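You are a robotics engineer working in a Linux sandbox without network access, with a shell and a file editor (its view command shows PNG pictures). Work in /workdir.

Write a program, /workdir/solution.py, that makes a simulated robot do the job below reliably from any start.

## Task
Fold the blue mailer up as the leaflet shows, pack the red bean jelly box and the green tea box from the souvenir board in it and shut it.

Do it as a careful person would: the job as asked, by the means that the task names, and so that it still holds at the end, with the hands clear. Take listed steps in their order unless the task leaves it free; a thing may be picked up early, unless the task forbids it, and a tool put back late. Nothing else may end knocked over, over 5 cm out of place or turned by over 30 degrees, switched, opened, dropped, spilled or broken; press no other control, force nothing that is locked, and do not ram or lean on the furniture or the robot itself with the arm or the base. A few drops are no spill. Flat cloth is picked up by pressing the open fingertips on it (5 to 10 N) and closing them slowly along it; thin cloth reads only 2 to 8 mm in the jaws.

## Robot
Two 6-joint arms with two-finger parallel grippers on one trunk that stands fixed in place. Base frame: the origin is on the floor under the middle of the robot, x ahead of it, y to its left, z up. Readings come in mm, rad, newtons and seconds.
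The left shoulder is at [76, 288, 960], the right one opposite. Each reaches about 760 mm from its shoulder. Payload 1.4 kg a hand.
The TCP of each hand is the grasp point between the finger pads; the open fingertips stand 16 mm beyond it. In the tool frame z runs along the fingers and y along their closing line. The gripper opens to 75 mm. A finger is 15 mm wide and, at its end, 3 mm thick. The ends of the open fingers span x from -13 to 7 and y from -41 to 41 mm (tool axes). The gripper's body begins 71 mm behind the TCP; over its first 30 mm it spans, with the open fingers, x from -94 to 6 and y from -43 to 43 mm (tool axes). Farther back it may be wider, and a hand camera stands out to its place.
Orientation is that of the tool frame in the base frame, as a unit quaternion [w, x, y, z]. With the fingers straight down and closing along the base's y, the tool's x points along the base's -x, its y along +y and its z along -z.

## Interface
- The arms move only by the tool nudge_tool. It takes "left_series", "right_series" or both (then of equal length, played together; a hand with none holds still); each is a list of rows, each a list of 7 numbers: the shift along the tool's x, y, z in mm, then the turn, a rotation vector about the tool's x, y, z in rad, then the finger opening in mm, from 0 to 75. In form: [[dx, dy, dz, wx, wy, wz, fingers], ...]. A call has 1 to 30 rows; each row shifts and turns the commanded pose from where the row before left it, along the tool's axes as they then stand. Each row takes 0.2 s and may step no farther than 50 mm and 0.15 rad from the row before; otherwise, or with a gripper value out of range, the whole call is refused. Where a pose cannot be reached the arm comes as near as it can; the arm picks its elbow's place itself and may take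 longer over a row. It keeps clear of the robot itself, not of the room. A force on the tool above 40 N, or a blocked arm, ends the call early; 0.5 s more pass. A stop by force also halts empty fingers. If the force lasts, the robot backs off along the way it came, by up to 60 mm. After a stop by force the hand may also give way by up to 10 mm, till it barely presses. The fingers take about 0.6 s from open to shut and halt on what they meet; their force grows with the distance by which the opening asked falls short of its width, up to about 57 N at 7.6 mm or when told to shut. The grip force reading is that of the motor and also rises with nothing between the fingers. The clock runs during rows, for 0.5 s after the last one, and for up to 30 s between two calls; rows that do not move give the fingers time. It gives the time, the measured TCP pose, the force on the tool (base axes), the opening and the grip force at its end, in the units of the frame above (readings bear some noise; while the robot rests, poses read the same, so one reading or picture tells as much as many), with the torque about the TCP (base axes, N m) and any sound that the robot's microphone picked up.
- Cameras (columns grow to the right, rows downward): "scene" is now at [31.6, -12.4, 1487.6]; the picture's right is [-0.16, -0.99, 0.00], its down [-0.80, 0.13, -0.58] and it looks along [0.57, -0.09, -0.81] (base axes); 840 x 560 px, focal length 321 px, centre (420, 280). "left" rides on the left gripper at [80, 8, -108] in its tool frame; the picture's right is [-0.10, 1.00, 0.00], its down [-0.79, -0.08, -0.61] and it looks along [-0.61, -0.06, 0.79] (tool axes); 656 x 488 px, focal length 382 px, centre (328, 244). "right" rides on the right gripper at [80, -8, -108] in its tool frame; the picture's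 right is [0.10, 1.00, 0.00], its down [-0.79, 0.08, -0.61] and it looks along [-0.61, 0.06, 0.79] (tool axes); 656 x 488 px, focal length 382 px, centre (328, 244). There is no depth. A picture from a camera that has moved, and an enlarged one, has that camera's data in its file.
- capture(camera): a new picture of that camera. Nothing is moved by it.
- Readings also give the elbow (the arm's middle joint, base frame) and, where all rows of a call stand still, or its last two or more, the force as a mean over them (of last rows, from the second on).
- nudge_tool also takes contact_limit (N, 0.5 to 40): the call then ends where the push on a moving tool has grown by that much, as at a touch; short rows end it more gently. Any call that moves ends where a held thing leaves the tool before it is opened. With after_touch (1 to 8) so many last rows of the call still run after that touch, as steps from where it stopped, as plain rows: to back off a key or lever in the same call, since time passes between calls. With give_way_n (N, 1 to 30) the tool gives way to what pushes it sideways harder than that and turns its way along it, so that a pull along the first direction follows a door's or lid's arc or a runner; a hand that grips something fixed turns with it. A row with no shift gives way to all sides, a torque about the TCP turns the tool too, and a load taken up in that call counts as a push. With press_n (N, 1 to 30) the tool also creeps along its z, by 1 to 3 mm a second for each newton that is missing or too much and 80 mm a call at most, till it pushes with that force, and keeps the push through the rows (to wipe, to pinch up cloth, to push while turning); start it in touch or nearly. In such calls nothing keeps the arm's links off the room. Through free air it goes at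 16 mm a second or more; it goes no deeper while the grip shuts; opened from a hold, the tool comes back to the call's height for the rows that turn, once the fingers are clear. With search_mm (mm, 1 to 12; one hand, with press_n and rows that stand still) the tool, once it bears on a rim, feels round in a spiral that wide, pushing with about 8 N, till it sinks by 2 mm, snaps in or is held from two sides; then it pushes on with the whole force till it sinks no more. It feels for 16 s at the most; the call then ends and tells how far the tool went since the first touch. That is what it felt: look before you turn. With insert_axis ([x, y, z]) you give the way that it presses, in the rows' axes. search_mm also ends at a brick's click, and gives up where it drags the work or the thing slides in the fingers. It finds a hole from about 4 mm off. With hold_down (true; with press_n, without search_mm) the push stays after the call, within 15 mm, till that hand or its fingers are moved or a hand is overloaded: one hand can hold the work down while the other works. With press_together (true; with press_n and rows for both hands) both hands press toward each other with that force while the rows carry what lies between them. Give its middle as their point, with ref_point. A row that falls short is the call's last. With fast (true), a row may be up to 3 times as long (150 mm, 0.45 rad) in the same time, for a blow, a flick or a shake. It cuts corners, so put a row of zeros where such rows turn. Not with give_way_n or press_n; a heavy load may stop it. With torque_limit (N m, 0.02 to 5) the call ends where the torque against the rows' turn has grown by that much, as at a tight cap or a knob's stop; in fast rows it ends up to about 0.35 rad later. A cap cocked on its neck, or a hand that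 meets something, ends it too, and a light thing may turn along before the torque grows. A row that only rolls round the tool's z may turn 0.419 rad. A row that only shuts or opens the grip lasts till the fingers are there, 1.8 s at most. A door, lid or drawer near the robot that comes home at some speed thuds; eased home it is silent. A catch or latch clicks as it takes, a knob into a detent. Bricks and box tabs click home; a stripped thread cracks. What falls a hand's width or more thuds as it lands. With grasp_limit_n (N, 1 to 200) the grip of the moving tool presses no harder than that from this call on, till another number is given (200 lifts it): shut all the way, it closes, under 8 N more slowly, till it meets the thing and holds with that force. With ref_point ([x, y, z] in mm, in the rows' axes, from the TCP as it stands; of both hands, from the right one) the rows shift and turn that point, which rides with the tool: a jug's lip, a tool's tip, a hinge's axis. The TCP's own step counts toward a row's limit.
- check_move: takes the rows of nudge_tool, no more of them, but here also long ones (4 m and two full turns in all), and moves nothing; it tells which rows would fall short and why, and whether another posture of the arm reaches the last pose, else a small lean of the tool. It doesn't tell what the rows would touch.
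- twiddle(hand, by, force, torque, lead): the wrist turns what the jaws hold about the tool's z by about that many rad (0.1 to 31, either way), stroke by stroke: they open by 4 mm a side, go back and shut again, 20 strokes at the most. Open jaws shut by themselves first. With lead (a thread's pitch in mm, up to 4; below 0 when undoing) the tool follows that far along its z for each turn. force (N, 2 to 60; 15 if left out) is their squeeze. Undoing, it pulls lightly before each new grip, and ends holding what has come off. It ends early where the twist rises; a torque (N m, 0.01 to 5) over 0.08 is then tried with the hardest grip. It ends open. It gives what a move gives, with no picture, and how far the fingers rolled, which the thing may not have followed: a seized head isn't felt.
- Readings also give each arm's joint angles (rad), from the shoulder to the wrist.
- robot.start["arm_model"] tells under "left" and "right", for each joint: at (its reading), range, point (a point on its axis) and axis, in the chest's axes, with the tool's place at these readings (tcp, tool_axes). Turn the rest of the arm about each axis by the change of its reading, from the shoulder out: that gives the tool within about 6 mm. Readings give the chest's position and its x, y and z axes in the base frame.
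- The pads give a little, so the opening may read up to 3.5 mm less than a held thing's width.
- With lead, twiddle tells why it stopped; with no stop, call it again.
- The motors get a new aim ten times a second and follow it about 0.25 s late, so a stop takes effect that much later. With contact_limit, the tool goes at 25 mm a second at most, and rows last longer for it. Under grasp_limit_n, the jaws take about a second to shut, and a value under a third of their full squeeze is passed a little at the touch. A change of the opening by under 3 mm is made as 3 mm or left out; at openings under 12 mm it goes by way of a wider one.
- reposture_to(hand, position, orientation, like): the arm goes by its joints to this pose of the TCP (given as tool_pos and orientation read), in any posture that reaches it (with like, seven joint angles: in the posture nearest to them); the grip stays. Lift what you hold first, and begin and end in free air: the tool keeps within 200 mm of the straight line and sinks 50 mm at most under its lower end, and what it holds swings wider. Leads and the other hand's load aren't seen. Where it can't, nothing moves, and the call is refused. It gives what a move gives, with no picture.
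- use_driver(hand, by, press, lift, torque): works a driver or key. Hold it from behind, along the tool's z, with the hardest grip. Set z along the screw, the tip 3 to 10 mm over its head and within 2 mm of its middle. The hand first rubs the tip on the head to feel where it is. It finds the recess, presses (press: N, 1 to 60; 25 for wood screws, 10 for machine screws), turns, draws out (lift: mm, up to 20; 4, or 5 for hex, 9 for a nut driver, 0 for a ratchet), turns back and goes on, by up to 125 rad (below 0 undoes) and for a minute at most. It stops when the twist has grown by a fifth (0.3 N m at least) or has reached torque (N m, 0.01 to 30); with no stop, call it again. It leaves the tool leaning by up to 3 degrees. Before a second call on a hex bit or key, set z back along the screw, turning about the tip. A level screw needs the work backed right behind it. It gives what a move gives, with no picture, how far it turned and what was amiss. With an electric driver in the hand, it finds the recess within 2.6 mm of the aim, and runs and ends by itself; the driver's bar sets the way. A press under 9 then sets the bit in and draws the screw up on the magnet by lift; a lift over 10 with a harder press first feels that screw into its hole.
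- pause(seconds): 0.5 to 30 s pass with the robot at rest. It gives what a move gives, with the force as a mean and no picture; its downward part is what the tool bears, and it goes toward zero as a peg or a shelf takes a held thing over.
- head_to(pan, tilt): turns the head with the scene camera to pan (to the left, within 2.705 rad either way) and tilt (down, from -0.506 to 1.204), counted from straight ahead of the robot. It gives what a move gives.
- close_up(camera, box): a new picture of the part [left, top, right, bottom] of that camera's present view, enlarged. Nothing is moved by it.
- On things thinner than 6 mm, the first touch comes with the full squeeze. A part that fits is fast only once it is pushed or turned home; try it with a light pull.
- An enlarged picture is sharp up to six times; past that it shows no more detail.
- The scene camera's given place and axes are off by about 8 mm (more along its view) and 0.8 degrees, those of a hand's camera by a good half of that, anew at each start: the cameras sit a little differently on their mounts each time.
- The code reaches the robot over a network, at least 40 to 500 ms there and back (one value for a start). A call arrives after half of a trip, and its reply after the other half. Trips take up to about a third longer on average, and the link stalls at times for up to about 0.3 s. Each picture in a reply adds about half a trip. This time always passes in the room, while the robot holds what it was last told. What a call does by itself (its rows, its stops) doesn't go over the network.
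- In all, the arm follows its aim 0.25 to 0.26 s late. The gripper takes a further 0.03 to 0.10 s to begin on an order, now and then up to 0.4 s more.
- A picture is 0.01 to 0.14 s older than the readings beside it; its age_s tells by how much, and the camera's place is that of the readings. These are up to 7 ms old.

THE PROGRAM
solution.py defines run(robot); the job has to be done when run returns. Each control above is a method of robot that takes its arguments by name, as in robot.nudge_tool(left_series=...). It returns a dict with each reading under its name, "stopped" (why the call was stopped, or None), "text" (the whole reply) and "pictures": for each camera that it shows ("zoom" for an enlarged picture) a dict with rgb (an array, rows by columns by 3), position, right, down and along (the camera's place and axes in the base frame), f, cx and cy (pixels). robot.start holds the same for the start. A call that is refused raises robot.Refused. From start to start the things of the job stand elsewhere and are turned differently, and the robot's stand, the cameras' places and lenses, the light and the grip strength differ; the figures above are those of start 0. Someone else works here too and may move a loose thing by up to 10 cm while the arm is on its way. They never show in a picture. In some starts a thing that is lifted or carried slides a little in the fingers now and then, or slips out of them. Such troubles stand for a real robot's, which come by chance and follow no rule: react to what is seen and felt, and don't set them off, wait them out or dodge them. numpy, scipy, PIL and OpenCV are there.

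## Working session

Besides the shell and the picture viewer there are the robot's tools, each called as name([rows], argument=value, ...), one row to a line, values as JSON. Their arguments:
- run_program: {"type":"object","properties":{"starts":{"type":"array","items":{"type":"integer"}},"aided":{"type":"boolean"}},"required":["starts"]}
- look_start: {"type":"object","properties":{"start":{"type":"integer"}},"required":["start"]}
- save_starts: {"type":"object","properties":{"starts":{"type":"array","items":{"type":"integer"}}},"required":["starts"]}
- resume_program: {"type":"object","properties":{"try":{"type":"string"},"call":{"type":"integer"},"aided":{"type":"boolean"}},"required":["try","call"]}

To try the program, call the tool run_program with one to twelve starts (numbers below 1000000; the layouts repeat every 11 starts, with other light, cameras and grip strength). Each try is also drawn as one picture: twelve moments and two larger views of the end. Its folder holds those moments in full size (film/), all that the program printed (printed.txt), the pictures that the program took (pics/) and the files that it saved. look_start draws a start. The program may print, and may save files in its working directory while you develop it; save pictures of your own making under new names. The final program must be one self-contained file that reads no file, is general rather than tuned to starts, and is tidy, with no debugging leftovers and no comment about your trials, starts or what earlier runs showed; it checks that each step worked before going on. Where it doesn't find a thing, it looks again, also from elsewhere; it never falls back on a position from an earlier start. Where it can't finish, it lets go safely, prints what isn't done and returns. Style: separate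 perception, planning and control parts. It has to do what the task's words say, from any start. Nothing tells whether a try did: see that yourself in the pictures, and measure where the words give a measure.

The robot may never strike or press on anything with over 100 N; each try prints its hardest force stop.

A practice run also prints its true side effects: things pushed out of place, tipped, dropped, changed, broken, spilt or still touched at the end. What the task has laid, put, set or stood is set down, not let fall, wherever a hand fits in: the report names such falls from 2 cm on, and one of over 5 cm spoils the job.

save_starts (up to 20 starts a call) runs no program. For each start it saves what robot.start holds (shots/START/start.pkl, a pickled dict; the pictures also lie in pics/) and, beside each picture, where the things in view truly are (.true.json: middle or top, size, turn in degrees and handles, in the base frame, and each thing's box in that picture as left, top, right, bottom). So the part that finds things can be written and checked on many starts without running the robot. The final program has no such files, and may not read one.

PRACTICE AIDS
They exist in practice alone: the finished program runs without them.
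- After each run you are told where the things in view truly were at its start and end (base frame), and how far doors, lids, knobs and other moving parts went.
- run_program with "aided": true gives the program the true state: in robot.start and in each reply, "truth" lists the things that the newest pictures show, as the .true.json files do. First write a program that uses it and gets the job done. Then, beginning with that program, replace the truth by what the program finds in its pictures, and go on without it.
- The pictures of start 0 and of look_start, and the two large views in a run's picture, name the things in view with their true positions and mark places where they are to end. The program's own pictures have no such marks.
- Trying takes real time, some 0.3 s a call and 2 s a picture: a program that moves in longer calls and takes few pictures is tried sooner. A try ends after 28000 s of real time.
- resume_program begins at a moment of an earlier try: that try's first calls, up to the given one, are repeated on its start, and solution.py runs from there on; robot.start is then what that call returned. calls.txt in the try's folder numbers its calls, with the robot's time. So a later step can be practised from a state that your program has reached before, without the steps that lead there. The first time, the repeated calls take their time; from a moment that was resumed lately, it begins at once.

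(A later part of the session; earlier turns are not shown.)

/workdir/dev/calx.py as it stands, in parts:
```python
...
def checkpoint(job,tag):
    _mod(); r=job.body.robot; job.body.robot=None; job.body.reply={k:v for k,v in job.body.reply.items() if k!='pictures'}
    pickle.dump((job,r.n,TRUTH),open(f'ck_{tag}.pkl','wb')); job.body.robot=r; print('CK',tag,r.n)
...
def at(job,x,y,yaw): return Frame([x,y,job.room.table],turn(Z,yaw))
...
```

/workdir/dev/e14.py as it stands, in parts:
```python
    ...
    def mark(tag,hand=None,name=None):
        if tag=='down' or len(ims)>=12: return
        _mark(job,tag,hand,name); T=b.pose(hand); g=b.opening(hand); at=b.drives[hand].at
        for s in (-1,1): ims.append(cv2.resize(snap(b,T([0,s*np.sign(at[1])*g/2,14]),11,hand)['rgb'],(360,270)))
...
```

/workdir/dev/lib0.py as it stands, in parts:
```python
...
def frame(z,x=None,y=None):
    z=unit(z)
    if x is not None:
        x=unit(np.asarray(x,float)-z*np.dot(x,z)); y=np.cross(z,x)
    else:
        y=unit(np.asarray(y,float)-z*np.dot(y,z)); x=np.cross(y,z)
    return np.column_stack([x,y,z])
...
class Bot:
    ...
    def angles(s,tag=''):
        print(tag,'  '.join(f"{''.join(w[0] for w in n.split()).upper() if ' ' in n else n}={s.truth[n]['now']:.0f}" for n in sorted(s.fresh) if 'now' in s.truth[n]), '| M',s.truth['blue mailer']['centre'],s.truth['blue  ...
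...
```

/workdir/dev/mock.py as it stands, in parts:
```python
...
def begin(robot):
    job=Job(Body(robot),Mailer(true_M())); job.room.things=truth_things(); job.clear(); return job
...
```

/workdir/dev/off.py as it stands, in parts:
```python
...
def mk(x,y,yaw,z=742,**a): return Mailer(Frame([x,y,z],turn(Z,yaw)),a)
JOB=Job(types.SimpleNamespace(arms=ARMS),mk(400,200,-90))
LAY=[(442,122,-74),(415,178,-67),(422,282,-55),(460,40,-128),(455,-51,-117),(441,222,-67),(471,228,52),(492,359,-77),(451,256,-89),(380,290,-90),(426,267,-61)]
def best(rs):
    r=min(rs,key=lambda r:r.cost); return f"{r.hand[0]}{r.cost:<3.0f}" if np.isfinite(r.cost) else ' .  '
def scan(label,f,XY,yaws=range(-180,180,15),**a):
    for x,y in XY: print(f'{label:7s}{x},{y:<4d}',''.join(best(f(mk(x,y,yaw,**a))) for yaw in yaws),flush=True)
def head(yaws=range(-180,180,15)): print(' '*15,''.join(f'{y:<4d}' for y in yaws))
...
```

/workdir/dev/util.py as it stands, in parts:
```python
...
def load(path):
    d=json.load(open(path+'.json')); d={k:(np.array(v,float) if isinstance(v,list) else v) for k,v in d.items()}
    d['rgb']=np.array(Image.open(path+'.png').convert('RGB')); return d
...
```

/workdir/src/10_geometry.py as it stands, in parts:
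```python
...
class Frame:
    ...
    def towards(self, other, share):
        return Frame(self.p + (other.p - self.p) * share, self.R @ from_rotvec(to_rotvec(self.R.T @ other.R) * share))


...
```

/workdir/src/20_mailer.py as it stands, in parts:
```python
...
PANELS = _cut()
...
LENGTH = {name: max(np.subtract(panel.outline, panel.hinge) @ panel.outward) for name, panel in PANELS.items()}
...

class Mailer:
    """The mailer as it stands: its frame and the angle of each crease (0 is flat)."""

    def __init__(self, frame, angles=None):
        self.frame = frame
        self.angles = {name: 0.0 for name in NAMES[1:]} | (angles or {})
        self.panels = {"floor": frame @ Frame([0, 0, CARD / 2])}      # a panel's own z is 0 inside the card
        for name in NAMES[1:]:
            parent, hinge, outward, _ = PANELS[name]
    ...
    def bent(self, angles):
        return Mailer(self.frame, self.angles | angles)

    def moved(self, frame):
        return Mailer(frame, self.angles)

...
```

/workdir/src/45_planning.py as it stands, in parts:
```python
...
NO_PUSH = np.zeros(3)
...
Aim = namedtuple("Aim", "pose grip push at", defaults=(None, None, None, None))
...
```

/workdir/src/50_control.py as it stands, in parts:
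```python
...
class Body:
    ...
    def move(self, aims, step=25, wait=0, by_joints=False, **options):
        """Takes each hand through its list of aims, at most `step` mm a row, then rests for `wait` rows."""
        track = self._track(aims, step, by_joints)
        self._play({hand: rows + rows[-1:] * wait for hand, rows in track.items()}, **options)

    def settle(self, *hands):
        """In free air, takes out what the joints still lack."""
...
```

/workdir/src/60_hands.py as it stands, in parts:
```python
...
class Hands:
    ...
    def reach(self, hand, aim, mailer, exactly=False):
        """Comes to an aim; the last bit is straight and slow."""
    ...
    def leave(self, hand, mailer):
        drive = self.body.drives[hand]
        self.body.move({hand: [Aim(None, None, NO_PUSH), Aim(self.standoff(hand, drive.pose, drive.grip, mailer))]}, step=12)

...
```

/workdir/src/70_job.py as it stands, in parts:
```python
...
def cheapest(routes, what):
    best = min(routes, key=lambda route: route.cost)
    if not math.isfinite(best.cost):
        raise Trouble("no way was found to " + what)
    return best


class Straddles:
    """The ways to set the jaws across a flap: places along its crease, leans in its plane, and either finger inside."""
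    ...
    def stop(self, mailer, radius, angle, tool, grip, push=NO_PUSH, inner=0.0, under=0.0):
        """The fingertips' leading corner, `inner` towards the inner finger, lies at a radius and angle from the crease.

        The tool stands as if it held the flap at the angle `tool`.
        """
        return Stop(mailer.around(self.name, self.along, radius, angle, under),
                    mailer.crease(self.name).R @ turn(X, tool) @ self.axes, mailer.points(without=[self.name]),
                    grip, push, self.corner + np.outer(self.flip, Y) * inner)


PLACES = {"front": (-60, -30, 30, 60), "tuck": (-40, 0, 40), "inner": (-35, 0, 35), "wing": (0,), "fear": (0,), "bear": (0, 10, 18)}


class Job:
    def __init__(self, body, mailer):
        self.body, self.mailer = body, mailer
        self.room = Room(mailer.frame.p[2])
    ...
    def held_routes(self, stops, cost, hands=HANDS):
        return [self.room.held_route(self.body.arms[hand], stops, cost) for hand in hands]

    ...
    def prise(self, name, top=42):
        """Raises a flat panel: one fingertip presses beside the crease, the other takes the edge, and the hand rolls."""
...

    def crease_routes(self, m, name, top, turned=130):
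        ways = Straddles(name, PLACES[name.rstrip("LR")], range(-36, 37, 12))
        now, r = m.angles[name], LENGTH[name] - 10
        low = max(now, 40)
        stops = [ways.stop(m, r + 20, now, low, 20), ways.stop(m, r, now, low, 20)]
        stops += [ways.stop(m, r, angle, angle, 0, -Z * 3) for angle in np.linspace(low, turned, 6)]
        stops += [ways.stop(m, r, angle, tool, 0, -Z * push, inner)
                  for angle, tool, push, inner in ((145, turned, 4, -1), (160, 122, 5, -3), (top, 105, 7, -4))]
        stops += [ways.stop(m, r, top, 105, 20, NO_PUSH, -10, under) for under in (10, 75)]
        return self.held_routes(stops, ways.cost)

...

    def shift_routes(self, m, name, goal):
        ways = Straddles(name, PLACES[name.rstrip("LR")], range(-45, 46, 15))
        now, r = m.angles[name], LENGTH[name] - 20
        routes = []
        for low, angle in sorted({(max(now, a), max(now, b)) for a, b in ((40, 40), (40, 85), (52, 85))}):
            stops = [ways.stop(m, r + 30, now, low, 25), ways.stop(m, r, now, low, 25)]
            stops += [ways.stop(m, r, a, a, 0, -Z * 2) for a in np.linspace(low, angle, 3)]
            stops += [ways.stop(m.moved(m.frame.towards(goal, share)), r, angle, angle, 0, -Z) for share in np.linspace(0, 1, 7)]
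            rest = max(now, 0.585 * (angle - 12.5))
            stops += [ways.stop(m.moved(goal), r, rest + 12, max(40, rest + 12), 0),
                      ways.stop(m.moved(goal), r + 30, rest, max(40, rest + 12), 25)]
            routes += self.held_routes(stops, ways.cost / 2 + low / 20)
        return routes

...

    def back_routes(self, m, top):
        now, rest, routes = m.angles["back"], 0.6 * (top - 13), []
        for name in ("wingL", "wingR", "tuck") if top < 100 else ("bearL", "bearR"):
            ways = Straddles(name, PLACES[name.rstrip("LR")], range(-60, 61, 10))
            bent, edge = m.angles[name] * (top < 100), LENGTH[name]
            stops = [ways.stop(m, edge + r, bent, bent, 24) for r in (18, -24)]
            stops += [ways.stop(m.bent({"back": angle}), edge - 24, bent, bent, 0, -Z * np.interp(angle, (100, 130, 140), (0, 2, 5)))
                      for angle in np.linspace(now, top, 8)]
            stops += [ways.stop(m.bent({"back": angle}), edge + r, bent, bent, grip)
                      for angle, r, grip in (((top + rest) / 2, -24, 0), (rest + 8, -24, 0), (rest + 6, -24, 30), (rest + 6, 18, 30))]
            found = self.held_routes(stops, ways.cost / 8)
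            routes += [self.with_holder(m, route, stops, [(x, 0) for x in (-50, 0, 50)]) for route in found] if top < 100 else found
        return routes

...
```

```bash
cd /workdir && cat dev/dbg.py dev/calx.py dev/tail.py dev/mk.sh dev/mock.py dev/off.py dev/e17.py dev/last.sh dev/lg.py
```

```text
# ---- dev helpers
import pickle, sys, os
np.set_printoptions(precision=1, suppress=True, linewidth=200)
TRUTH={}; FRESH=[]; LOG=[]
_note=Body.note
def _n(self,r):
    if r.get('truth'):
        FRESH[:]=[t['name'].replace('blue mailer ','') for t in r['truth']]
        for n,t in zip(FRESH,r['truth']): TRUTH[n]=t
    if 'left_joint angles' in r:
        LOG.append(({h:(d.q.copy(),d.command.copy(),np.array(d.push)) for h,d in self.drives.items()},{k:v for k,v in r.items() if k not in('pictures','text')}))
        pickle.dump(LOG,open('log.pkl','wb'))
    return _note(self,r)
Body.note=_n
SHORT={'front wall':'front','back wall':'back','lid':'lid','tuck flap':'tuck'}
for w,s in (('left','L'),('right','R')):
    SHORT.update({w+' front ear':'fear'+s,w+' back ear':'bear'+s,w+' outer wall':'outer'+s,w+' wall top':'top'+s,w+' inner wall':'inner'+s,w+' lid wing':'wing'+s})
def true_M():
    t=TRUTH['blue mailer']; return Frame(np.array(t['centre'])-[0,0,1.5],turn(Z,t['yaw']))
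def angles(tag=''):
    t=TRUTH['blue mailer']
    print(tag,' '.join(f"{SHORT[n]}={TRUTH[n]['now']:.0f}" for n in sorted(FRESH) if n in SHORT and abs(TRUTH[n]['now'])>0.5),'| M',t['centre'],t['yaw'],t.get('tilt'))
def show(b,tag,M,*hs,at=(0,0,16)):
    for h in hs:
        P=b.pose(h); D=b.drives[h].pose
        print(f"{tag} {h[0]} tip={M.local(P(at))} err={M.local(P(at))-M.local(D(at))} r={np.degrees(to_rotvec(P.R@D.R.T))@M.R} F={np.array(b.reply[h+'_force'])@M.R} g={b.opening(h)}")
def cap(b,cam): return b.note(b.robot.capture(camera=cam))['pictures'][cam]
def snap(b,P,half=150,cam='scene'):
    if cam!='scene' or not hasattr(b,'sc'): b.sc=cap(b,cam)
    c=b.sc; D=np.asarray(P)-np.array(c['position']); z=D@np.array(c['along']); u=c['cx']+c['f']*(D@np.array(c['right']))/z; v=c['cy']+c['f']*(D@np.array(c['down']))/z
    h=c['f']*half/z; H,Wd=c['rgb'].shape[:2]
    return b.note(b.robot.close_up(camera=cam,box=[int(x) for x in (max(0,u-h*Wd/H),max(0,v-h),min(Wd,u+h*Wd/H),min(H,v+h))]))['pictures']['zoom']
def which_start(): return int(os.getcwd().rsplit('start',1)[1].split('_')[0])
import types
class Counted:
    def __init__(s,robot,n=0): s._r=robot; s.n=n; s.start=robot.start; s.Refused=robot.Refused
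    def __getattr__(s,k):
        f=getattr(s._r,k)
        def g(**kw):
            s.n+=1; r=f(**kw); snd=[f"{a}:{v}" for a,v in r.items() if 'sound' in a or 'heard' in a]
            if snd: print('  SOUND',s.n,snd)
            return r
        return g
def _mod():
    m=types.ModuleType(__name__); m.__dict__.update(globals()); sys.modules[__name__]=m
def truth_mailer():
    M=true_M(); t=TRUTH['blue mailer']
    A=[(SHORT[n],TRUTH[n]) for n in FRESH if n in SHORT and PANELS[SHORT[n]].parent=='floor']
    if len(A)>1:
        a=np.array([PANELS[n].hinge for n,_ in A]+[(0,0)]); w=np.array([p['pivot'][:2] for _,p in A]+[t['centre'][:2]])
        za=(a-a.mean(0))@[1,1j]; zw=(w-w.mean(0))@[1,1j]; R=turn(Z,np.degrees(np.angle((zw*za.conj()).sum())))
        M=Frame([*(w.mean(0)-R[:2,:2]@a.mean(0)),M.p[2]],R)
    return Mailer(M,{SHORT[n]:TRUTH[n]['now'] for n in TRUTH if n in SHORT})
LAST={}
def state(tag,extra='',full=False):
    t=TRUTH['blue mailer']; now={SHORT[n]:TRUTH[n]['now'] for n in FRESH if n in SHORT}
    now.update(x=t['centre'][0],y=t['centre'][1],yaw=t['yaw'],tilt=t.get('tilt',0))
    ch={k:v for k,v in now.items() if abs(v-(0 if full else LAST.get(k,0)))>1.4}; LAST.update(ch)
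    print(tag,extra,' '.join(f"{k}={v:.0f}" for k,v in sorted(ch.items())))
def _mark(self,tag,hand=None,name=None,pic=False):
    b=self.body; seen=set()
    for c in ([hand] if hand else [])+['scene']:
        if c=='scene' and any(SHORT.get(n)==name for n in seen) and not pic: break
        snap(b,self.mailer.frame([0,0,60]),190) if c=='scene' and pic else cap(b,c); seen|=set(FRESH)
    FRESH[:]=seen
    state(tag,f"[{self.mailer.frame.local(b.pose(hand)(TIP))} g{b.opening(hand):.0f}/{b.reply[hand+'_grasp_force']:.0f}]" if hand else '')
Job.mark=_mark
def _look(self):
    self.clear(); cap(self.body,'scene'); z=self.mailer.frame.p[2]; m=truth_mailer(); m.frame.p[2]=z; self.mailer=m.moved(m.frame); state('LOOK',full=True)
Job.look=_look
def checkpoint(job,tag):
    _mod(); r=job.body.robot; job.body.robot=None; job.body.reply={k:v for k,v in job.body.reply.items() if k!='pictures'}
    pickle.dump((job,r.n,TRUTH),open(f'ck_{tag}.pkl','wb')); job.body.robot=r; print('CK',tag,r.n)
def resume(robot,run,tag):
    import glob
    _mod(); job,n,T=pickle.load(open(glob.glob(f'/workdir/runs/{run}*/ck_{tag}.pkl')[0],'rb')); TRUTH.update(T); job.body.robot=Counted(robot,n); return job
def at(job,x,y,yaw): return Frame([x,y,job.room.table],turn(Z,yaw))
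def begin(robot):
    b=Body(Counted(robot)); b.note(robot.start); M=true_M(); job=Job(b,Mailer(M)); f=f'/workdir/dev/cal_{which_start()}.pkl'
    job.room.things=truth_things()
    if os.path.exists(f):
        for h,e in pickle.load(open(f,'rb')).items(): b.arms[h].set_errors(e)
    b.note(b.robot.head_to(pan=math.atan2(M.p[1],M.p[0]),tilt=1.05))
    b.move({h:[Aim(b.drives[h].pose.shifted(Z*10))] for h in HANDS}); job.look()
    if not os.path.exists(f):
        survey(Eyes(b),job.hands,job.mailer,np.array([.5,.5,.5,.3])); pickle.dump({h:a.errors for h,a in b.arms.items()},open(os.path.basename(f),'wb')); checkpoint(job,'cal')
    return job
def truth_things(): return np.vstack([balls(np.array(TRUTH[n]['centre'])+np.outer([-25,0,25],turn(Z,TRUTH[n]['yaw'])@X),20) for n in ('red bean jelly box','green tea box') if n in TRUTH]+[NOTHING])

_run=run
def run(robot):
    import traceback
    try: _run(robot)
    except Exception as e:
        print('EXC',repr(e)[:300],[(f.name,f.lineno) for f in traceback.extract_tb(e.__traceback__)][1:])
#!/bin/bash
cd /workdir; cat src/[1-9]*.py dev/dbg.py dev/calx.py "$@" dev/tail.py > solution.py; python -m py_compile solution.py
# kinematic dry run: python dev/mock.py dev/eN.py start...
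import sys,os,time,glob,json,pickle,traceback
ARGS=sys.argv[1:]
for f in sorted(glob.glob('/workdir/src/[1-9]*.py'))+['/workdir/dev/dbg.py','/workdir/dev/calx.py',os.path.abspath(ARGS[0])]: exec(compile(open(f).read(),f,'exec'))
os.chdir('/workdir/tmp'); Body.note=_note
class Mock:
    class Refused(Exception): pass
    def __init__(s,n):
        s.start={k:v for k,v in pickle.load(open(f'/workdir/shots/{n}/start.pkl','rb')).items() if k!='pictures'}; s.r=dict(s.start); s.arms={h:Arm(h) for h in HANDS}; s.t=0; s.n=0
        for t in json.load(open(f'/workdir/shots/{n}/pics/000_scene.true.json'))['things']: TRUTH[t['name'].replace('blue mailer ','')]=t
    def nudge_tool(s,**k):
        s.n+=1; s.t+=0.7+0.2*max(len(k.get(h+'_series',[])) for h in HANDS); s.r=dict(s.r,stopped=None)
        for h,a in s.arms.items():
            P=a.read_pose(a.joints(s.r))
            for r in k.get(h+'_series',[]):
                assert np.linalg.norm(r[:3])<=50 and np.linalg.norm(r[3:6])<=.15 and 0<=r[6]<=75,r
                P=P@Frame(r[:3],from_rotvec(r[3:6])); q,m,_=a.postures(P.p[None],P.R[None]); q=q[0]; z=a.side
                if m[0]<-0.02: print('  MOCK command beyond limit',h,s.n,m,q)
                s.r[h+'_joint angles']=[-z*q[0],q[1],0,q[2],q[3],z*q[4]+math.pi/2,-z*q[5]]; s.r[h+'_grip_width']=max(r[6],2)
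        return s.r
    def head_to(s,**k): return s.r
def begin(robot):
    job=Job(Body(robot),Mailer(true_M())); job.room.things=truth_things(); job.clear(); return job
Job.mark=lambda s,*a,**k:None; Job.look=lambda s:s.clear(); checkpoint=lambda *a:None; snap=cap=lambda *a,**k:None
_ch=cheapest
def cheapest(routes,what):
    r=_ch(routes,what); print(f'[{what}: {r.hand[0]}{r.cost:.0f}]',end=' '); return r
for n in ARGS[1:]:
    r=Mock(int(n)); t=time.time(); print('start',n,end=' ')
    try: run(r); print('ok',end=' ')
    except Exception as e: print('EXC',repr(e)[:200],[(f.name,f.lineno) for f in traceback.extract_tb(e.__traceback__)][1:])
    print(f'{r.n} calls {r.t:.0f}s cpu {time.time()-t:.0f}')
import glob,time,pickle
for f in sorted(glob.glob('/workdir/src/[1-9]*.py')): exec(compile(open(f).read(),f,'exec'))
np.set_printoptions(precision=1, suppress=True, linewidth=200)
ARMS={h:Arm(h) for h in HANDS}
def desc(r,m):
    if not np.isfinite(r.cost): return f"{r.hand[0]} inf@{len(r.aims)}"
    def one(a):
        z=-a.pose.R[:,2]@m.frame.R; x=a.pose.R[:,0]@m.frame.R
        return f"{math.degrees(math.acos(min(1,z[2]))):.0f}@{math.degrees(math.atan2(z[1],z[0])):.0f}/{math.degrees(math.atan2(x[1],x[0])):.0f}"
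    o=[one(a) for a in r.aims]
    return f"{r.hand[0]} {r.cost:.1f} "+' '.join(x if i==0 or x!=o[i-1] else '.' for i,x in enumerate(o))
import types
def mk(x,y,yaw,z=742,**a): return Mailer(Frame([x,y,z],turn(Z,yaw)),a)
JOB=Job(types.SimpleNamespace(arms=ARMS),mk(400,200,-90))
LAY=[(442,122,-74),(415,178,-67),(422,282,-55),(460,40,-128),(455,-51,-117),(441,222,-67),(471,228,52),(492,359,-77),(451,256,-89),(380,290,-90),(426,267,-61)]
def best(rs):
    r=min(rs,key=lambda r:r.cost); return f"{r.hand[0]}{r.cost:<3.0f}" if np.isfinite(r.cost) else ' .  '
def scan(label,f,XY,yaws=range(-180,180,15),**a):
    for x,y in XY: print(f'{label:7s}{x},{y:<4d}',''.join(best(f(mk(x,y,yaw,**a))) for yaw in yaws),flush=True)
def head(yaws=range(-180,180,15)): print(' '*15,''.join(f'{y:<4d}' for y in yaws))
def why(f,hand):
    calls=[]; o=Room.held_route
    def spy(s,arm,stops,cost,solid=NOTHING):
        if arm.hand==hand: calls.append((stops,solid,WAYS[-1]))
        return o(s,arm,stops,cost,solid)
    Room.held_route=spy; f(); Room.held_route=o; arm=ARMS[hand]; far=np.array([[5000.,0,0]]); low=Room(-1000); bare=Room(JOB.room.table)
    for stops,solid,w in calls:
        T=[]
        for s in stops:
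            p=s.point-(s.axes@s.at[...,None])[...,0]; q,mg,_=arm.postures(p,s.axes)
            a=np.minimum(low.strain(arm,p,s.axes,s.grip,far,NOTHING)[1],99); b=np.minimum(bare.strain(arm,p,s.axes,s.grip,far,NOTHING)[1],99); c=np.minimum(low.strain(arm,p,s.axes,s.grip,s.card,NOTHING)[1],99)
            T.append([np.where(mg>.06,0,np.argmin(np.minimum(q-arm.LOW,arm.HIGH-q),1)+1),a+100*np.maximum(0,-mg),b-a,c-a])
        T=np.array(T); k=np.argmin(T[:,1:].sum((0,1)))
        print(f'  along {w.along[k]} lean {w.lean[k]} flip {w.flip[k]}:',' '.join(f'{i}:'+(f'J{t[0]:.0f}' if t[0] else ''.join(f'{n}{v:.0f}' for n,v in zip('atc',t[1:]) if v>.9)) for i,t in enumerate(T[:,:,k]) if t.sum()>.9))
WAYS=[]; _si=Straddles.__init__
def _s(s,*a): _si(s,*a); WAYS[:]=[s]
Straddles.__init__=_s
W=dict(wingL=96,wingR=96,tuck=95); E=dict(fearL=96,fearR=96,bearL=96,bearR=96)
def up(job,n):
    for _ in range(3):
        if job.mailer.angles[n]<14: job.prise(n); job.look()
def go(job,*p): job.shift('front',at(job,*p)); job.look()
def do(job,f,*a): getattr(job,f)(*a); job.look()
def run(robot):
    job=begin(robot)
    up(job,'front'); go(job,390,330,-100)
    for n in ('wingL','wingR'): up(job,n); do(job,'crease',n,178)
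    go(job,480,270,5); up(job,'tuck'); do(job,'crease','tuck',178); checkpoint(job,'a')
    do(job,'turn_back',80); go(job,480,260,-15); checkpoint(job,'b'); do(job,'turn_back',140);do(job,'crease','front',150)
    go(job,410,250,-78); up(job,'innerL'); up(job,'innerR'); checkpoint(job,'c')
    for n in ('bearL','fearL','bearR','fearR'): do(job,'fold_ear',n)
    checkpoint(job,'d'); do(job,'roll_side',1)
#!/bin/bash
# montage of the last run's pictures: last.sh cols width pattern
cd /workdir; R=$(ls -d runs/* | sort -V | tail -1); python3 dev/mont.py ${1:-2} ${2:-700} $(ls $R/pics/*.png | grep -v 000_ | grep -E "${3:-zoom}" | tail -${4:-12})
exec(open('/workdir/dev/off.py').read())
import sys,os
R=sorted(glob.glob('/workdir/runs/*'))[-1] if sys.argv[1]=='-' else glob.glob(f'/workdir/runs/{sys.argv[1]}*')[0]
n=R.rsplit('start',1)[1].split('_')[0]; f=[f for f in (f'{R}/cal_{n}.pkl',f'/workdir/dev/cal_{n}.pkl') if os.path.exists(f)][0]
for h,e in pickle.load(open(f,'rb')).items(): ARMS[h].set_errors(e)
h={'l':'left','r':'right'}[sys.argv[2]]; M=mk(*map(float,sys.argv[3].split(','))).frame; a=ARMS[h]
L=pickle.load(open(R+'/log.pkl','rb'))
for k,(D,r) in list(enumerate(L))[eval('np.s_['+sys.argv[4]+']')]:
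    q,c,push=D[h]; j=a.joints(r); P=lambda q,hd=0: M.local(a.true_pose(q,a.give(q,hd))(TIP))
    print(k,'aim',P(q),'cmd',P(c),'is',P(j,np.tanh((c-j)/.003)),'F',np.array(r[h+'_force'])@M.R,'dq',np.degrees(c-j),r[h+'_grip_width'])
```

```bash
cd /workdir && cat dev/top.py dev/util.py dev/mont.py; ls shots shots/0 shots/0/pics pics; python - <<'E'
import json
t=json.load(open('/workdir/shots/0/pics/000_scene.true.json'))
for x in t['things']:
    if 'blue mailer ' not in x['name'] or 'tuck' in x['name']: print(x)
print([k for k in t if k!='things'], {k:t[k] for k in t if k!='things'})
E
```

```text
import sys; sys.path.insert(0,'/workdir/dev')
from util import *
ims=[]
for s in range(11):
    S=pickle.load(open(f'/workdir/shots/{s}/start.pkl','rb')); c=S['pictures']['scene']; c={k:(np.array(v) if isinstance(v,(list,tuple)) else v) for k,v in c.items()}
    k=0.3; im=rect(c,np.array([0,0,742.]),np.array([0,-1.,0]),np.array([1.,0,0]),(-750,650),(100,1000),k).copy()
    P=lambda x,y:(int((750-y)*k),int((1000-x)*k))
    for y,col in ((300,(255,255,255)),(-300,(255,0,0))):
        for r in (480,620): cv2.circle(im,P(60,y),int(r*k),col,1)
    cv2.line(im,P(100,0),P(1000,0),(0,255,0),1); cv2.putText(im,str(s),(5,25),0,1,(255,255,0),2); ims.append(im)
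ims.append(ims[0]*0)
Image.fromarray(np.vstack([np.hstack(ims[i:i+3]) for i in range(0,12,3)])).save('/workdir/tmp/a.png')
import json, numpy as np, cv2, pickle
from PIL import Image
def load(path):
    d=json.load(open(path+'.json')); d={k:(np.array(v,float) if isinstance(v,list) else v) for k,v in d.items()}
    d['rgb']=np.array(Image.open(path+'.png').convert('RGB')); return d
def proj(c,P):
    D=np.asarray(P,float)-c['position']; z=D@c['along']
    return np.stack([c['cx']+c['f']*(D@c['right'])/z, c['cy']+c['f']*(D@c['down'])/z],-1)
def rect(c,O,ex,ey,xr,yr,s):
    xs=np.arange(xr[0],xr[1],1/s); ys=np.arange(yr[1],yr[0],-1/s)
    X,Y=np.meshgrid(xs,ys); P=O+X[...,None]*ex+Y[...,None]*ey
    uv=proj(c,P).astype(np.float32)-0.5
    return cv2.remap(c['rgb'],uv[...,0],uv[...,1],cv2.INTER_CUBIC)
def hit(c,uv,z):
    uv=np.asarray(uv,float); d=np.array(c['along'])+np.multiply.outer((uv[...,0]-c['cx'])/c['f'],c['right'])+np.multiply.outer((uv[...,1]-c['cy'])/c['f'],c['down'])
    return np.array(c['position'])+d*((z-c['position'][2])/d[...,2])[...,None]
import sys, numpy as np, glob
from PIL import Image, ImageDraw
def mont(files,out,cols=2,w=840):
    ims=[]
    for f in files:
        im=Image.open(f).convert('RGB'); im.thumbnail((w,int(w*0.7))) if im.width>w or im.height>w*0.7 else None
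        t=Image.new('RGB',(w,int(w*0.68))); t.paste(im,(0,0)); ImageDraw.Draw(t).text((3,3),f.split('/')[-1],fill=(255,255,0)); ims.append(np.array(t))
    while len(ims)%cols: ims.append(ims[0]*0)
    Image.fromarray(np.vstack([np.hstack(ims[i:i+cols]) for i in range(0,len(ims),cols)])).save(out)
if __name__=='__main__':
    mont(sys.argv[3:],'/workdir/tmp/m.png',int(sys.argv[1]),int(sys.argv[2]))
pics:

shots:
0
1
10
2
3
4
5
6
7
8
9

shots/0:
pics
start.pkl

shots/0/pics:
000_left.json
000_left.png
000_left.true.json
000_right.json
000_right.png
000_right.true.json
000_scene.json
000_scene.png
000_scene.true.json
{'name': 'blue mailer', 'centre': [442.0, 122.0, 744.0], 'size': [186.0, 113.0, 3.0], 'yaw': -74.0, 'tilt': 0, 'foot_top_z': [743.0, 746.0], 'box': [305, 299, 387, 359]}
{'name': 'red bean jelly box', 'centre': [491.0, -261.0, 760.0], 'size': [83.0, 33.0, 21.0], 'yaw': -116.0, 'tilt': 0, 'foot_top_z': [749.0, 770.0], 'box': [468, 277, 501, 298]}
{'name': 'green tea box', 'centre': [579.0, -303.0, 759.0], 'size': [76.0, 42.0, 20.0], 'yaw': -116.0, 'tilt': 0, 'foot_top_z': [749.0, 769.0], 'box': [476, 251, 505, 272]}
['time_s'] {'time_s': 0.0}
```

```bash
cd /workdir && python dev/top.py
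```

```text
(no output)
```

View /workdir/tmp/a.png

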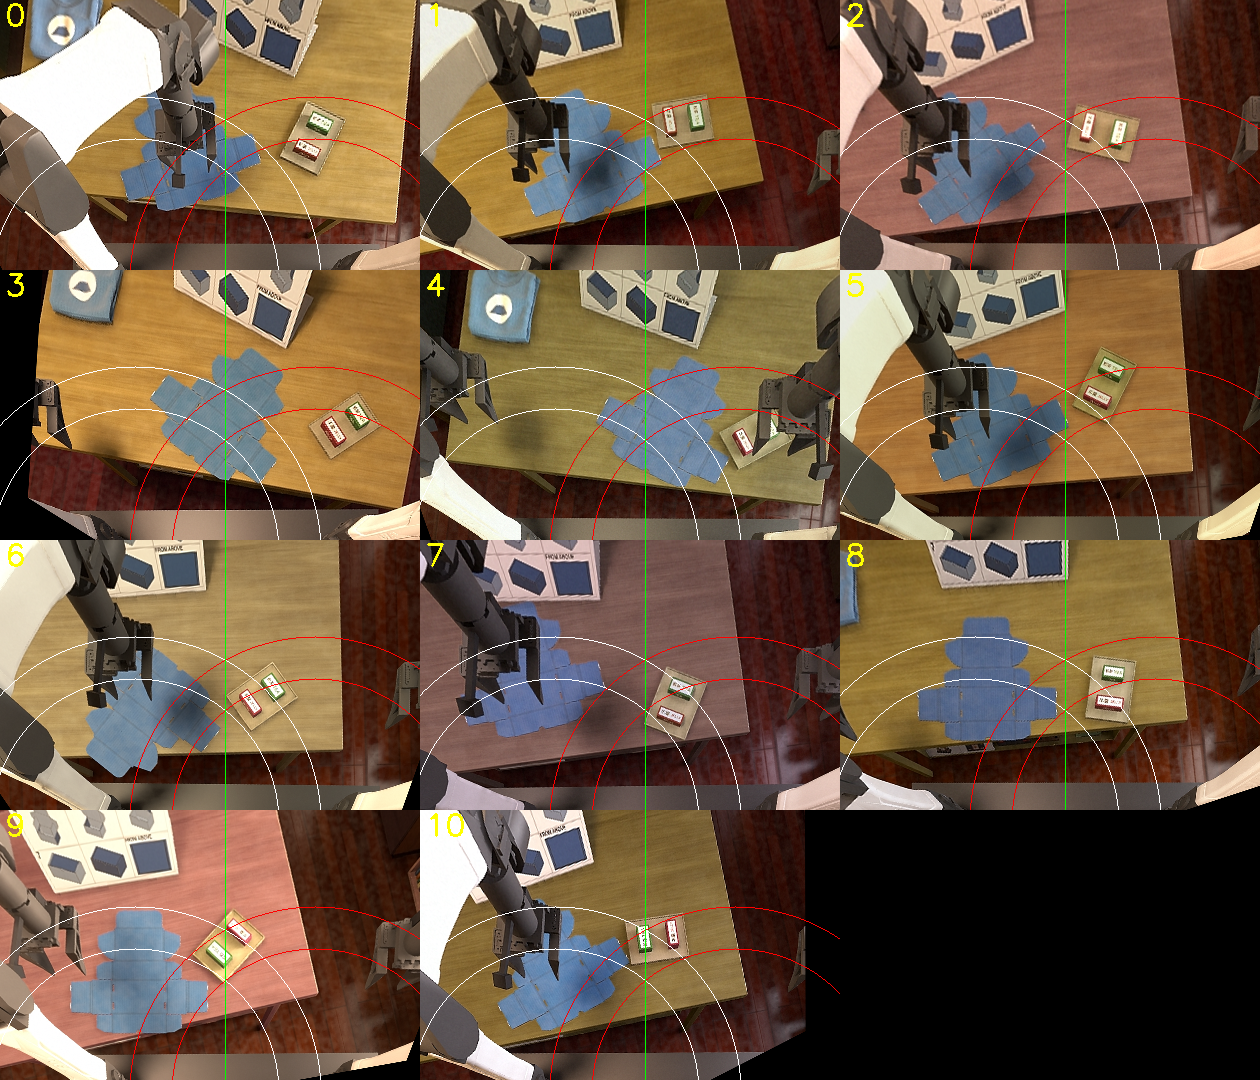

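View /workdir/start0/pics/000_scene.png

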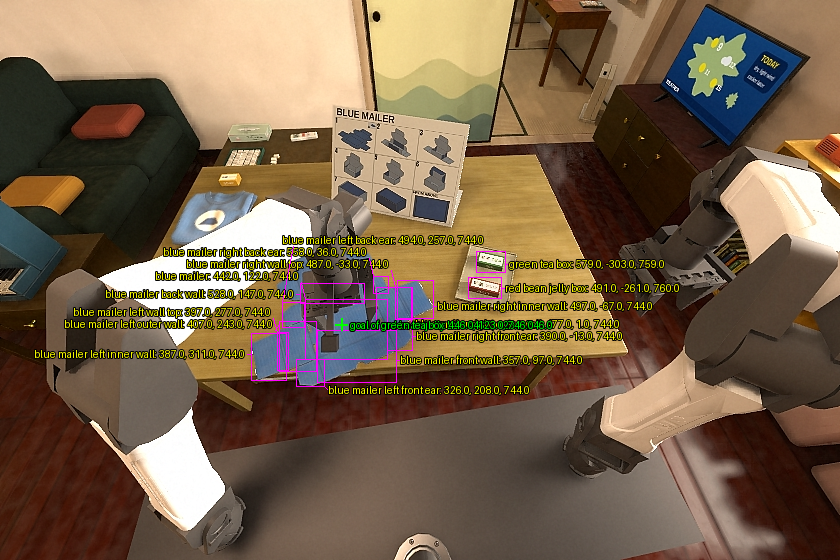

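```bash
cd /workdir && python - <<'E'
import re
s=open('src/70_job.py').read()
s=s.replace('''                    grip, push, self.corner + np.outer(self.flip, Y) * inner)

''','''                    grip, push, self.corner + np.outer(self.flip, Y) * inner)

    def astride(self, mailer, radius, angle, tool):
        """Two stops that bring the open jaws down over the edge of a flap, which may lie aslant between them."""
        slant = (LENGTH[self.name] - radius) * math.sin(math.radians(tool - angle))
        stop = self.stop(mailer, radius, angle, tool, round(abs(slant)) + 17, NO_PUSH, slant / 2)
        return [stop._replace(at=stop.at + Z * (LENGTH[self.name] - radius + 10)), stop]

''')
a=s.index('    def shift_routes'); b=s.index('    def back_routes')
s=s[:a]+'''    def take(self, hand, aims):
        """Pinches a flap: over it, astride it, and with it in line with the fingers."""
        body = self.body
        self.hands.reach(hand, aims[0], self.mailer)
        body.settle(hand)
        body.move({hand: [aims[1]]}, step=10)
        body.move({hand: [Aim(grip=0)]}, wait=1, grasp_limit_n=12)
        body.move({hand: [aims[2]]}, step=10, wait=1, grasp_limit_n=200)

    def shift_routes(self, m, name, goal):
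        ways = Straddles(name, PLACES[name.rstrip("LR")], range(-45, 46, 15))
        now, r = m.angles[name], LENGTH[name] - 22
        routes = []
        for first, last in sorted({(max(now, a), max(now, b)) for a in (42, 65) for b in (42, 65, 88)}):
            rest = max(now, rest_angle(max(first, last)))
            stops = ways.astride(m, r, now, first)
            stops += [ways.stop(m.moved(m.frame.towards(goal, share)), r, angle, angle, 0, -Z * 2)
                      for share, angle in np.linspace((0, first), (1, last), 7)]
            stops += ways.astride(m.moved(goal), r, rest, last)[::-1]
            routes += self.held_routes(stops, ways.cost / 2 + (first + last) / 30)
        return routes

    def shift(self, name, goal):
        """Slides the mailer to another place by a raised flap."""
        m = self.mailer
        _, hand, aims, _ = cheapest(self.shift_routes(m, name, goal), "move the mailer")
        self.take(hand, aims)
        self.mark("taken", hand, name)
        self.body.move({hand: aims[3:-2]}, step=20)
        self.mark("there", hand, name)
        self.body.move({hand: [aims[-2]._replace(grip=aims[-2].grip - 12), *aims[-2:]]}, step=10)
        self.mailer = m.moved(goal)
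        self.hands.leave(hand, self.mailer)

'''+s[b:]
open('src/70_job.py','w').write(s)
s=open('src/20_mailer.py').read()
s=s.replace('''class Mailer:''','''def rest_angle(top):
    """Where a crease comes to rest after it has been bent this far."""
    return 0.6 * (top - 13)


class Mailer:''')
open('src/20_mailer.py','w').write(s)
E
cat > tmp/t.py <<'E'
exec(open('/workdir/dev/off.py').read())
for L in LAY:
    m=mk(*L,front=20); t=time.time()
    print(L,[best(JOB.shift_routes(m,'front',mk(*g).frame)) for g in ((390,300,-97),(480,270,5),(400,180,-90))],round(time.time()-t,1))
for a,b in (((390,300,-97),(480,270,5)),((480,270,5),(400,180,-90))):
    print(best(JOB.shift_routes(mk(*a,front=32,**W),'front',mk(*b).frame)))
import pickle
L=pickle.load(open(glob.glob('/workdir/runs/035*')[0]+'/log.pkl','rb'))
for t in L[-1][1]['truth']: print({k:v for k,v in t.items() if k not in('centre','size','box','foot_top_z','pivot','axis','yaw','tilt')})
E
python tmp/t.py
```

```text
(442, 122, -74) ['l4  ', 'l5  ', 'l4  '] 1.2
(415, 178, -67) ['l4  ', 'l5  ', 'l4  '] 0.5
(422, 282, -55) ['l4  ', 'l4  ', 'l4  '] 0.5
(460, 40, -128) ['l4  ', 'l4  ', 'l4  '] 0.6
(455, -51, -117) ['l4  ', 'l4  ', 'r4  '] 0.5
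(441, 222, -67) ['l4  ', 'l5  ', 'l4  '] 0.5
(471, 228, 52) [' .  ', 'r8  ', ' .  '] 0.2
(492, 359, -77) ['l4  ', 'l5  ', 'l4  '] 0.5
(451, 256, -89) ['l4  ', 'l5  ', 'l4  '] 0.4
(380, 290, -90) ['l6  ', 'l25 ', 'l6  '] 0.2
(426, 267, -61) ['l4  ', 'l5  ', 'l4  '] 0.5
l8  
l5  
{'name': 'blue mailer'}
{'name': 'red bean jelly box'}
{'name': 'blue mailer inside', 'top': [486.0, 293.0, 748.0]}
{'name': 'green tea box'}
{'name': 'blue mailer left lid wing', 'handles': [[346.0, 470.0, 748.0]], 'moves': 'turns', 'now': 1.0, 'shut_open': [90.0, 0.0]}
{'name': 'blue mailer left back ear', 'handles': [[347.0, 366.0, 748.0]], 'moves': 'turns', 'now': 1.1, 'shut_open': [90.0, 0.0]}
{'name': 'blue mailer tuck flap', 'handles': [[474.0, 516.0, 797.0]], 'moves': 'turns', 'now': 94.1, 'shut_open': [90.0, 0.0]}
{'name': 'blue mailer lid', 'moves': 'turns', 'now': 0.0, 'shut_open': [90.0, 0.0]}
{'name': 'blue mailer left inner wall', 'handles': [[265.0, 278.0, 747.0]], 'moves': 'turns', 'now': -0.0, 'shut_open': [90.0, 0.0]}
{'name': 'blue mailer left wall top', 'moves': 'turns', 'now': 0.1, 'shut_open': [90.0, 0.0]}
{'name': 'blue mailer left outer wall', 'moves': 'turns', 'now': -0.0, 'shut_open': [90.0, 0.0]}
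{'name': 'blue mailer back wall', 'moves': 'turns', 'now': -0.0, 'shut_open': [90.0, 0.0]}
{'name': 'blue mailer left front ear', 'handles': [[355.0, 220.0, 774.0]], 'moves': 'turns', 'now': -1.0, 'shut_open': [90.0, 0.0]}
{'name': 'blue mailer right lid wing', 'handles': [[606.0, 483.0, 748.0]], 'moves': 'turns', 'now': 1.1, 'shut_open': [90.0, 0.0]}
{'name': 'blue mailer front wall', 'moves': 'turns', 'now': 80.0, 'shut_open': [90.0, 0.0]}
{'name': 'blue mailer right back ear', 'handles': [[616.0, 380.0, 748.0]], 'moves': 'turns', 'now': 1.1, 'shut_open': [90.0, 0.0]}
```

```bash
cd /workdir && python dev/mock.py dev/e17.py 10 && dev/mk.sh dev/e17.py
```

```text
start 10 [raise the front: l1] [move the mailer: l4] [raise the wingL: l5] EXC Trouble('no way was found to fold the wingL') [('run', 9), ('do', 5), ('crease', 91), ('cheapest', 27), ('cheapest', 7)]
35 calls 81s cpu 2
```

```bash
cd /workdir && python - <<'E'
s=open('src/70_job.py').read()
a=s.index('    def crease_routes'); b=s.index('    def take(')
s=s[:a]+'''    def crease_routes(self, m, name, top):
        ways = Straddles(name, PLACES[name.rstrip("LR")], range(-36, 37, 12))
        now, r = m.angles[name], LENGTH[name] - (11 if top > 160 else 16)
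        routes = []
        for first, turned in sorted({(max(now, a), b) for a in (40, 52, 64) for b in (130, 118)}):
            stops = ways.astride(m, r, now, first)
            stops += [ways.stop(m, r, angle, angle, 0, -Z * 3) for angle in np.linspace(first, turned, 6)]
            last = 105 if top > 160 else turned
            stops += [ways.stop(m, r, turned + (top - turned) * a, turned + (last - turned) * b, 0, -Z * push, inner)
                      for a, b, push, inner in ((0.3, 0, 4, -1), (0.65, 0.3, 5, -3), (1, 1, 7, -4))]
            stops += [ways.stop(m, r, top, last, 20, NO_PUSH, -10, under) for under in (10, 75)]
            routes += self.held_routes(stops, ways.cost + (first - now) ** 2 / 400 + (130 - turned) / 4)
        return routes

    def crease(self, name, top):
        """Takes a raised flap by its edge, folds it right over and presses it down to an angle."""
        m, body = self.mailer, self.body
        _, hand, aims, _ = cheapest(self.crease_routes(m, name, top), "fold the " + name)
        self.take(hand, aims)
        self.mark("pinch", hand, name)
        body.move({hand: aims[3:8]}, step=20)
        self.mark("turned", hand, name)
        body.move({hand: aims[8:11]}, step=15, wait=1, grasp_limit_n=8)
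        self.mark("press", hand, name)
        body.move({hand: aims[11:]}, step=10, grasp_limit_n=200)
        self.mailer = m.bent({name: rest_angle(top - 6)})
        self.hands.leave(hand, self.mailer)

'''+s[b:]
open('src/70_job.py','w').write(s)
E
cat > tmp/t.py <<'E'
exec(open('/workdir/dev/off.py').read())
Y_=range(-135,91,15); head(Y_); XY=((400,200),(400,300),(470,250))
scan('wingL',lambda m:JOB.crease_routes(m,'wingL',178),XY,Y_,wingL=20,front=25)
scan('wingR',lambda m:JOB.crease_routes(m,'wingR',178),XY,Y_,wingR=20,front=25)
scan('tuck',lambda m:JOB.crease_routes(m,'tuck',178),XY,Y_,tuck=20,front=25)
scan('front',lambda m:JOB.crease_routes(m,'front',148),XY,Y_,front=25)
E
time python tmp/t.py
```

```text
                -135-120-105-90 -75 -60 -45 -30 -15 0   15  30  45  60  75  90  
wingL  400,200   .  l11 l7  l4  l4  l7  l7  l5  l7  l17  .   .   .   .   .  l18 
wingL  400,300   .   .  l11 l7  l4  l4  l4  l4  l8   .   .   .   .   .   .  l17 
wingL  470,250   .   .   .  l9  l7  l10 l10 l10 l11 l10 l9  l17 l31 l30 l5  l3  
wingR  400,200  l4  l4  l7  l13  .   .   .   .   .   .   .  l11 l8  l11 l26 l15 
wingR  400,300  l4  l4  l4  l7  l11  .   .   .   .   .   .   .  l13 l14 l28 l17 
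wingR  470,250  l10 l7  l8   .   .   .   .   .   .   .   .   .  l11 l5  l3  l1  
tuck   400,200  r11  .   .   .   .   .   .  l11 l6  l3  l2  l3   .   .   .   .  
tuck   400,300   .   .   .   .   .   .   .   .  l11 l6  l3  l6   .   .   .   .  
tuck   470,250   .   .   .   .   .   .   .   .  l11 l5  l2  l1  l8   .   .   .  
front  400,200  l4  l9  l10 l9  l7  l5  l1  l1  l1  l2  l4  l8  r6  r8   .   .  
front  400,300  l3  l5  l8  l9  l8  l5  l3  l1  l1  l1  l2  l4  l7  l10  .   .  
front  470,250  l5  l10 l18 l21 l11 l6  l3  l1  l1  l2  l4  l8   .   .   .   .  
real	0m12.084s
user	0m11.964s
sys	0m0.194s
```

```bash
cd /workdir && cat > dev/e17.py <<'E'
def up(job,n):
    for _ in range(3):
        if job.mailer.angles[n]<14: job.prise(n); job.look()
def go(job,*p): job.shift('front',at(job,*p)); job.look()
def do(job,f,*a): getattr(job,f)(*a); job.look()
def run(robot):
    job=begin(robot)
    up(job,'front'); go(job,385,310,-97)
    for n in ('wingL','wingR'): up(job,n)
    checkpoint(job,'p')
    for n in ('wingL','wingR'): do(job,'crease',n,178)
    checkpoint(job,'w')
    go(job,470,260,5); up(job,'tuck'); do(job,'crease','tuck',178); checkpoint(job,'a')
    do(job,'turn_back',80); go(job,480,260,-15); checkpoint(job,'b'); do(job,'turn_back',140);do(job,'crease','front',150)
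    go(job,410,250,-78); up(job,'innerL'); up(job,'innerR'); checkpoint(job,'c')
    for n in ('bearL','fearL','bearR','fearR'): do(job,'fold_ear',n)
    checkpoint(job,'d'); do(job,'roll_side',1)
E
python dev/mock.py dev/e17.py 10 && dev/mk.sh dev/e17.py
```

```text
start 10 [raise the front: l1] [move the mailer: l4] [raise the wingL: l5] [raise the wingR: l1] [fold the wingL: l8] [fold the wingR: l4] EXC Trouble('no way was found to move the mailer') [('run', 13), ('go', 4), ('shift', 130), ('cheapest', 27), ('cheapest', 7)]
70 calls 160s cpu 2
```

```bash
cd /workdir && python - <<'E'
s=open('src/70_job.py').read()
a=s.index('    def shift(self'); b=s.index('    def back_routes')
s=s[:a]+'''    def shift(self, goal):
        """Slides the mailer by a raised flap to another place, or as much of the way as one hold allows."""
        m = self.mailer
        handles = [name for name in ("front", "innerL", "innerR", "wingL", "wingR", "tuck") if m.angles[name] > 14
                   and m.crease(name).R[2, 2] > 0.99]
        for share in (1, 0.65, 0.35):
            end = m.frame.towards(goal, share)
            routes = [route._replace(cost=route.cost + np.linalg.norm(PANELS[name].hinge) / 40)
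                      for name in handles for route in self.shift_routes(m, name, end)]
            if any(math.isfinite(route.cost) for route in routes):
                break
        _, hand, aims, _ = cheapest(routes, "move the mailer")
        self.take(hand, aims)
        self.mark("taken", hand)
        self.body.move({hand: aims[3:-2]}, step=20)
        self.mark("there", hand)
        self.body.move({hand: [aims[-2]._replace(grip=aims[-2].grip - 12), *aims[-2:]]}, step=10)
        self.mailer = m.moved(end)
        self.hands.leave(hand, self.mailer)
        return share == 1

'''+s[b:]
open('src/70_job.py','w').write(s)
s=open('dev/e17.py').read()
s=s.replace("def go(job,*p): job.shift('front',at(job,*p)); job.look()","""def go(job,*p):
    for _ in range(3):
        done=job.shift(at(job,*p)); job.look()
        if done: break""")
open('dev/e17.py','w').write(s)
E
python dev/mock.py dev/e17.py 10 && dev/mk.sh dev/e17.py
```

```text
start 10 [raise the front: l1] [move the mailer: l6] [raise the wingL: l5] [raise the wingR: l1] [fold the wingL: l8] [fold the wingR: l4] [move the mailer: l12] [raise the tuck: l0] [fold the tuck: l5] EXC Trouble('no way was found to fold the back wall') [('run', 17), ('do', 8), ('turn_back', 165), ('cheapest', 27), ('cheapest', 7)]
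105 calls 232s cpu 3
```

```bash
cd /workdir && cat > tmp/t.py <<'E'
exec(open('/workdir/dev/off.py').read())
Y_=range(-135,46,15); head(Y_); XY=((400,100),(400,200),(400,300),(470,150),(470,250))
scan('back80',lambda m:JOB.back_routes(m,80),XY,Y_,front=30,**W)
scan('back140',lambda m:JOB.back_routes(m,140),XY,Y_,front=30,back=40,**W)
E
time python tmp/t.py
```

```text
                -135-120-105-90 -75 -60 -45 -30 -15 0   15  30  45  
back80 400,100  r1  r0  r2   .   .  l0  l0  l1  l1  l3   .   .   .  
back80 400,200  r1  r1  r6   .   .  l5  l0  l0  l1  l3   .   .   .  
back80 400,300  r2  r6   .   .   .   .  l1  l1  l1  l11  .   .   .  
back80 470,150  r1  r1   .   .   .  l6  l0  l0  l1  l6   .   .   .  
back80 470,250  r1  r11  .   .   .   .  l4  l6  l12 l6   .  l10  .  
back140400,100   .  r12 r2   .   .   .   .   .   .   .   .   .   .  
back140400,200   .  r5   .   .   .   .   .   .   .   .   .   .   .  
back140400,300   .  r9   .   .   .   .   .   .   .   .   .   .   .  
back140470,150  r1  r1   .   .   .   .   .  l2   .   .   .   .   .  
back140470,250  r1  r1   .   .   .   .   .   .   .   .   .   .   .  
real	0m8.058s
user	0m7.995s
sys	0m0.199s
```

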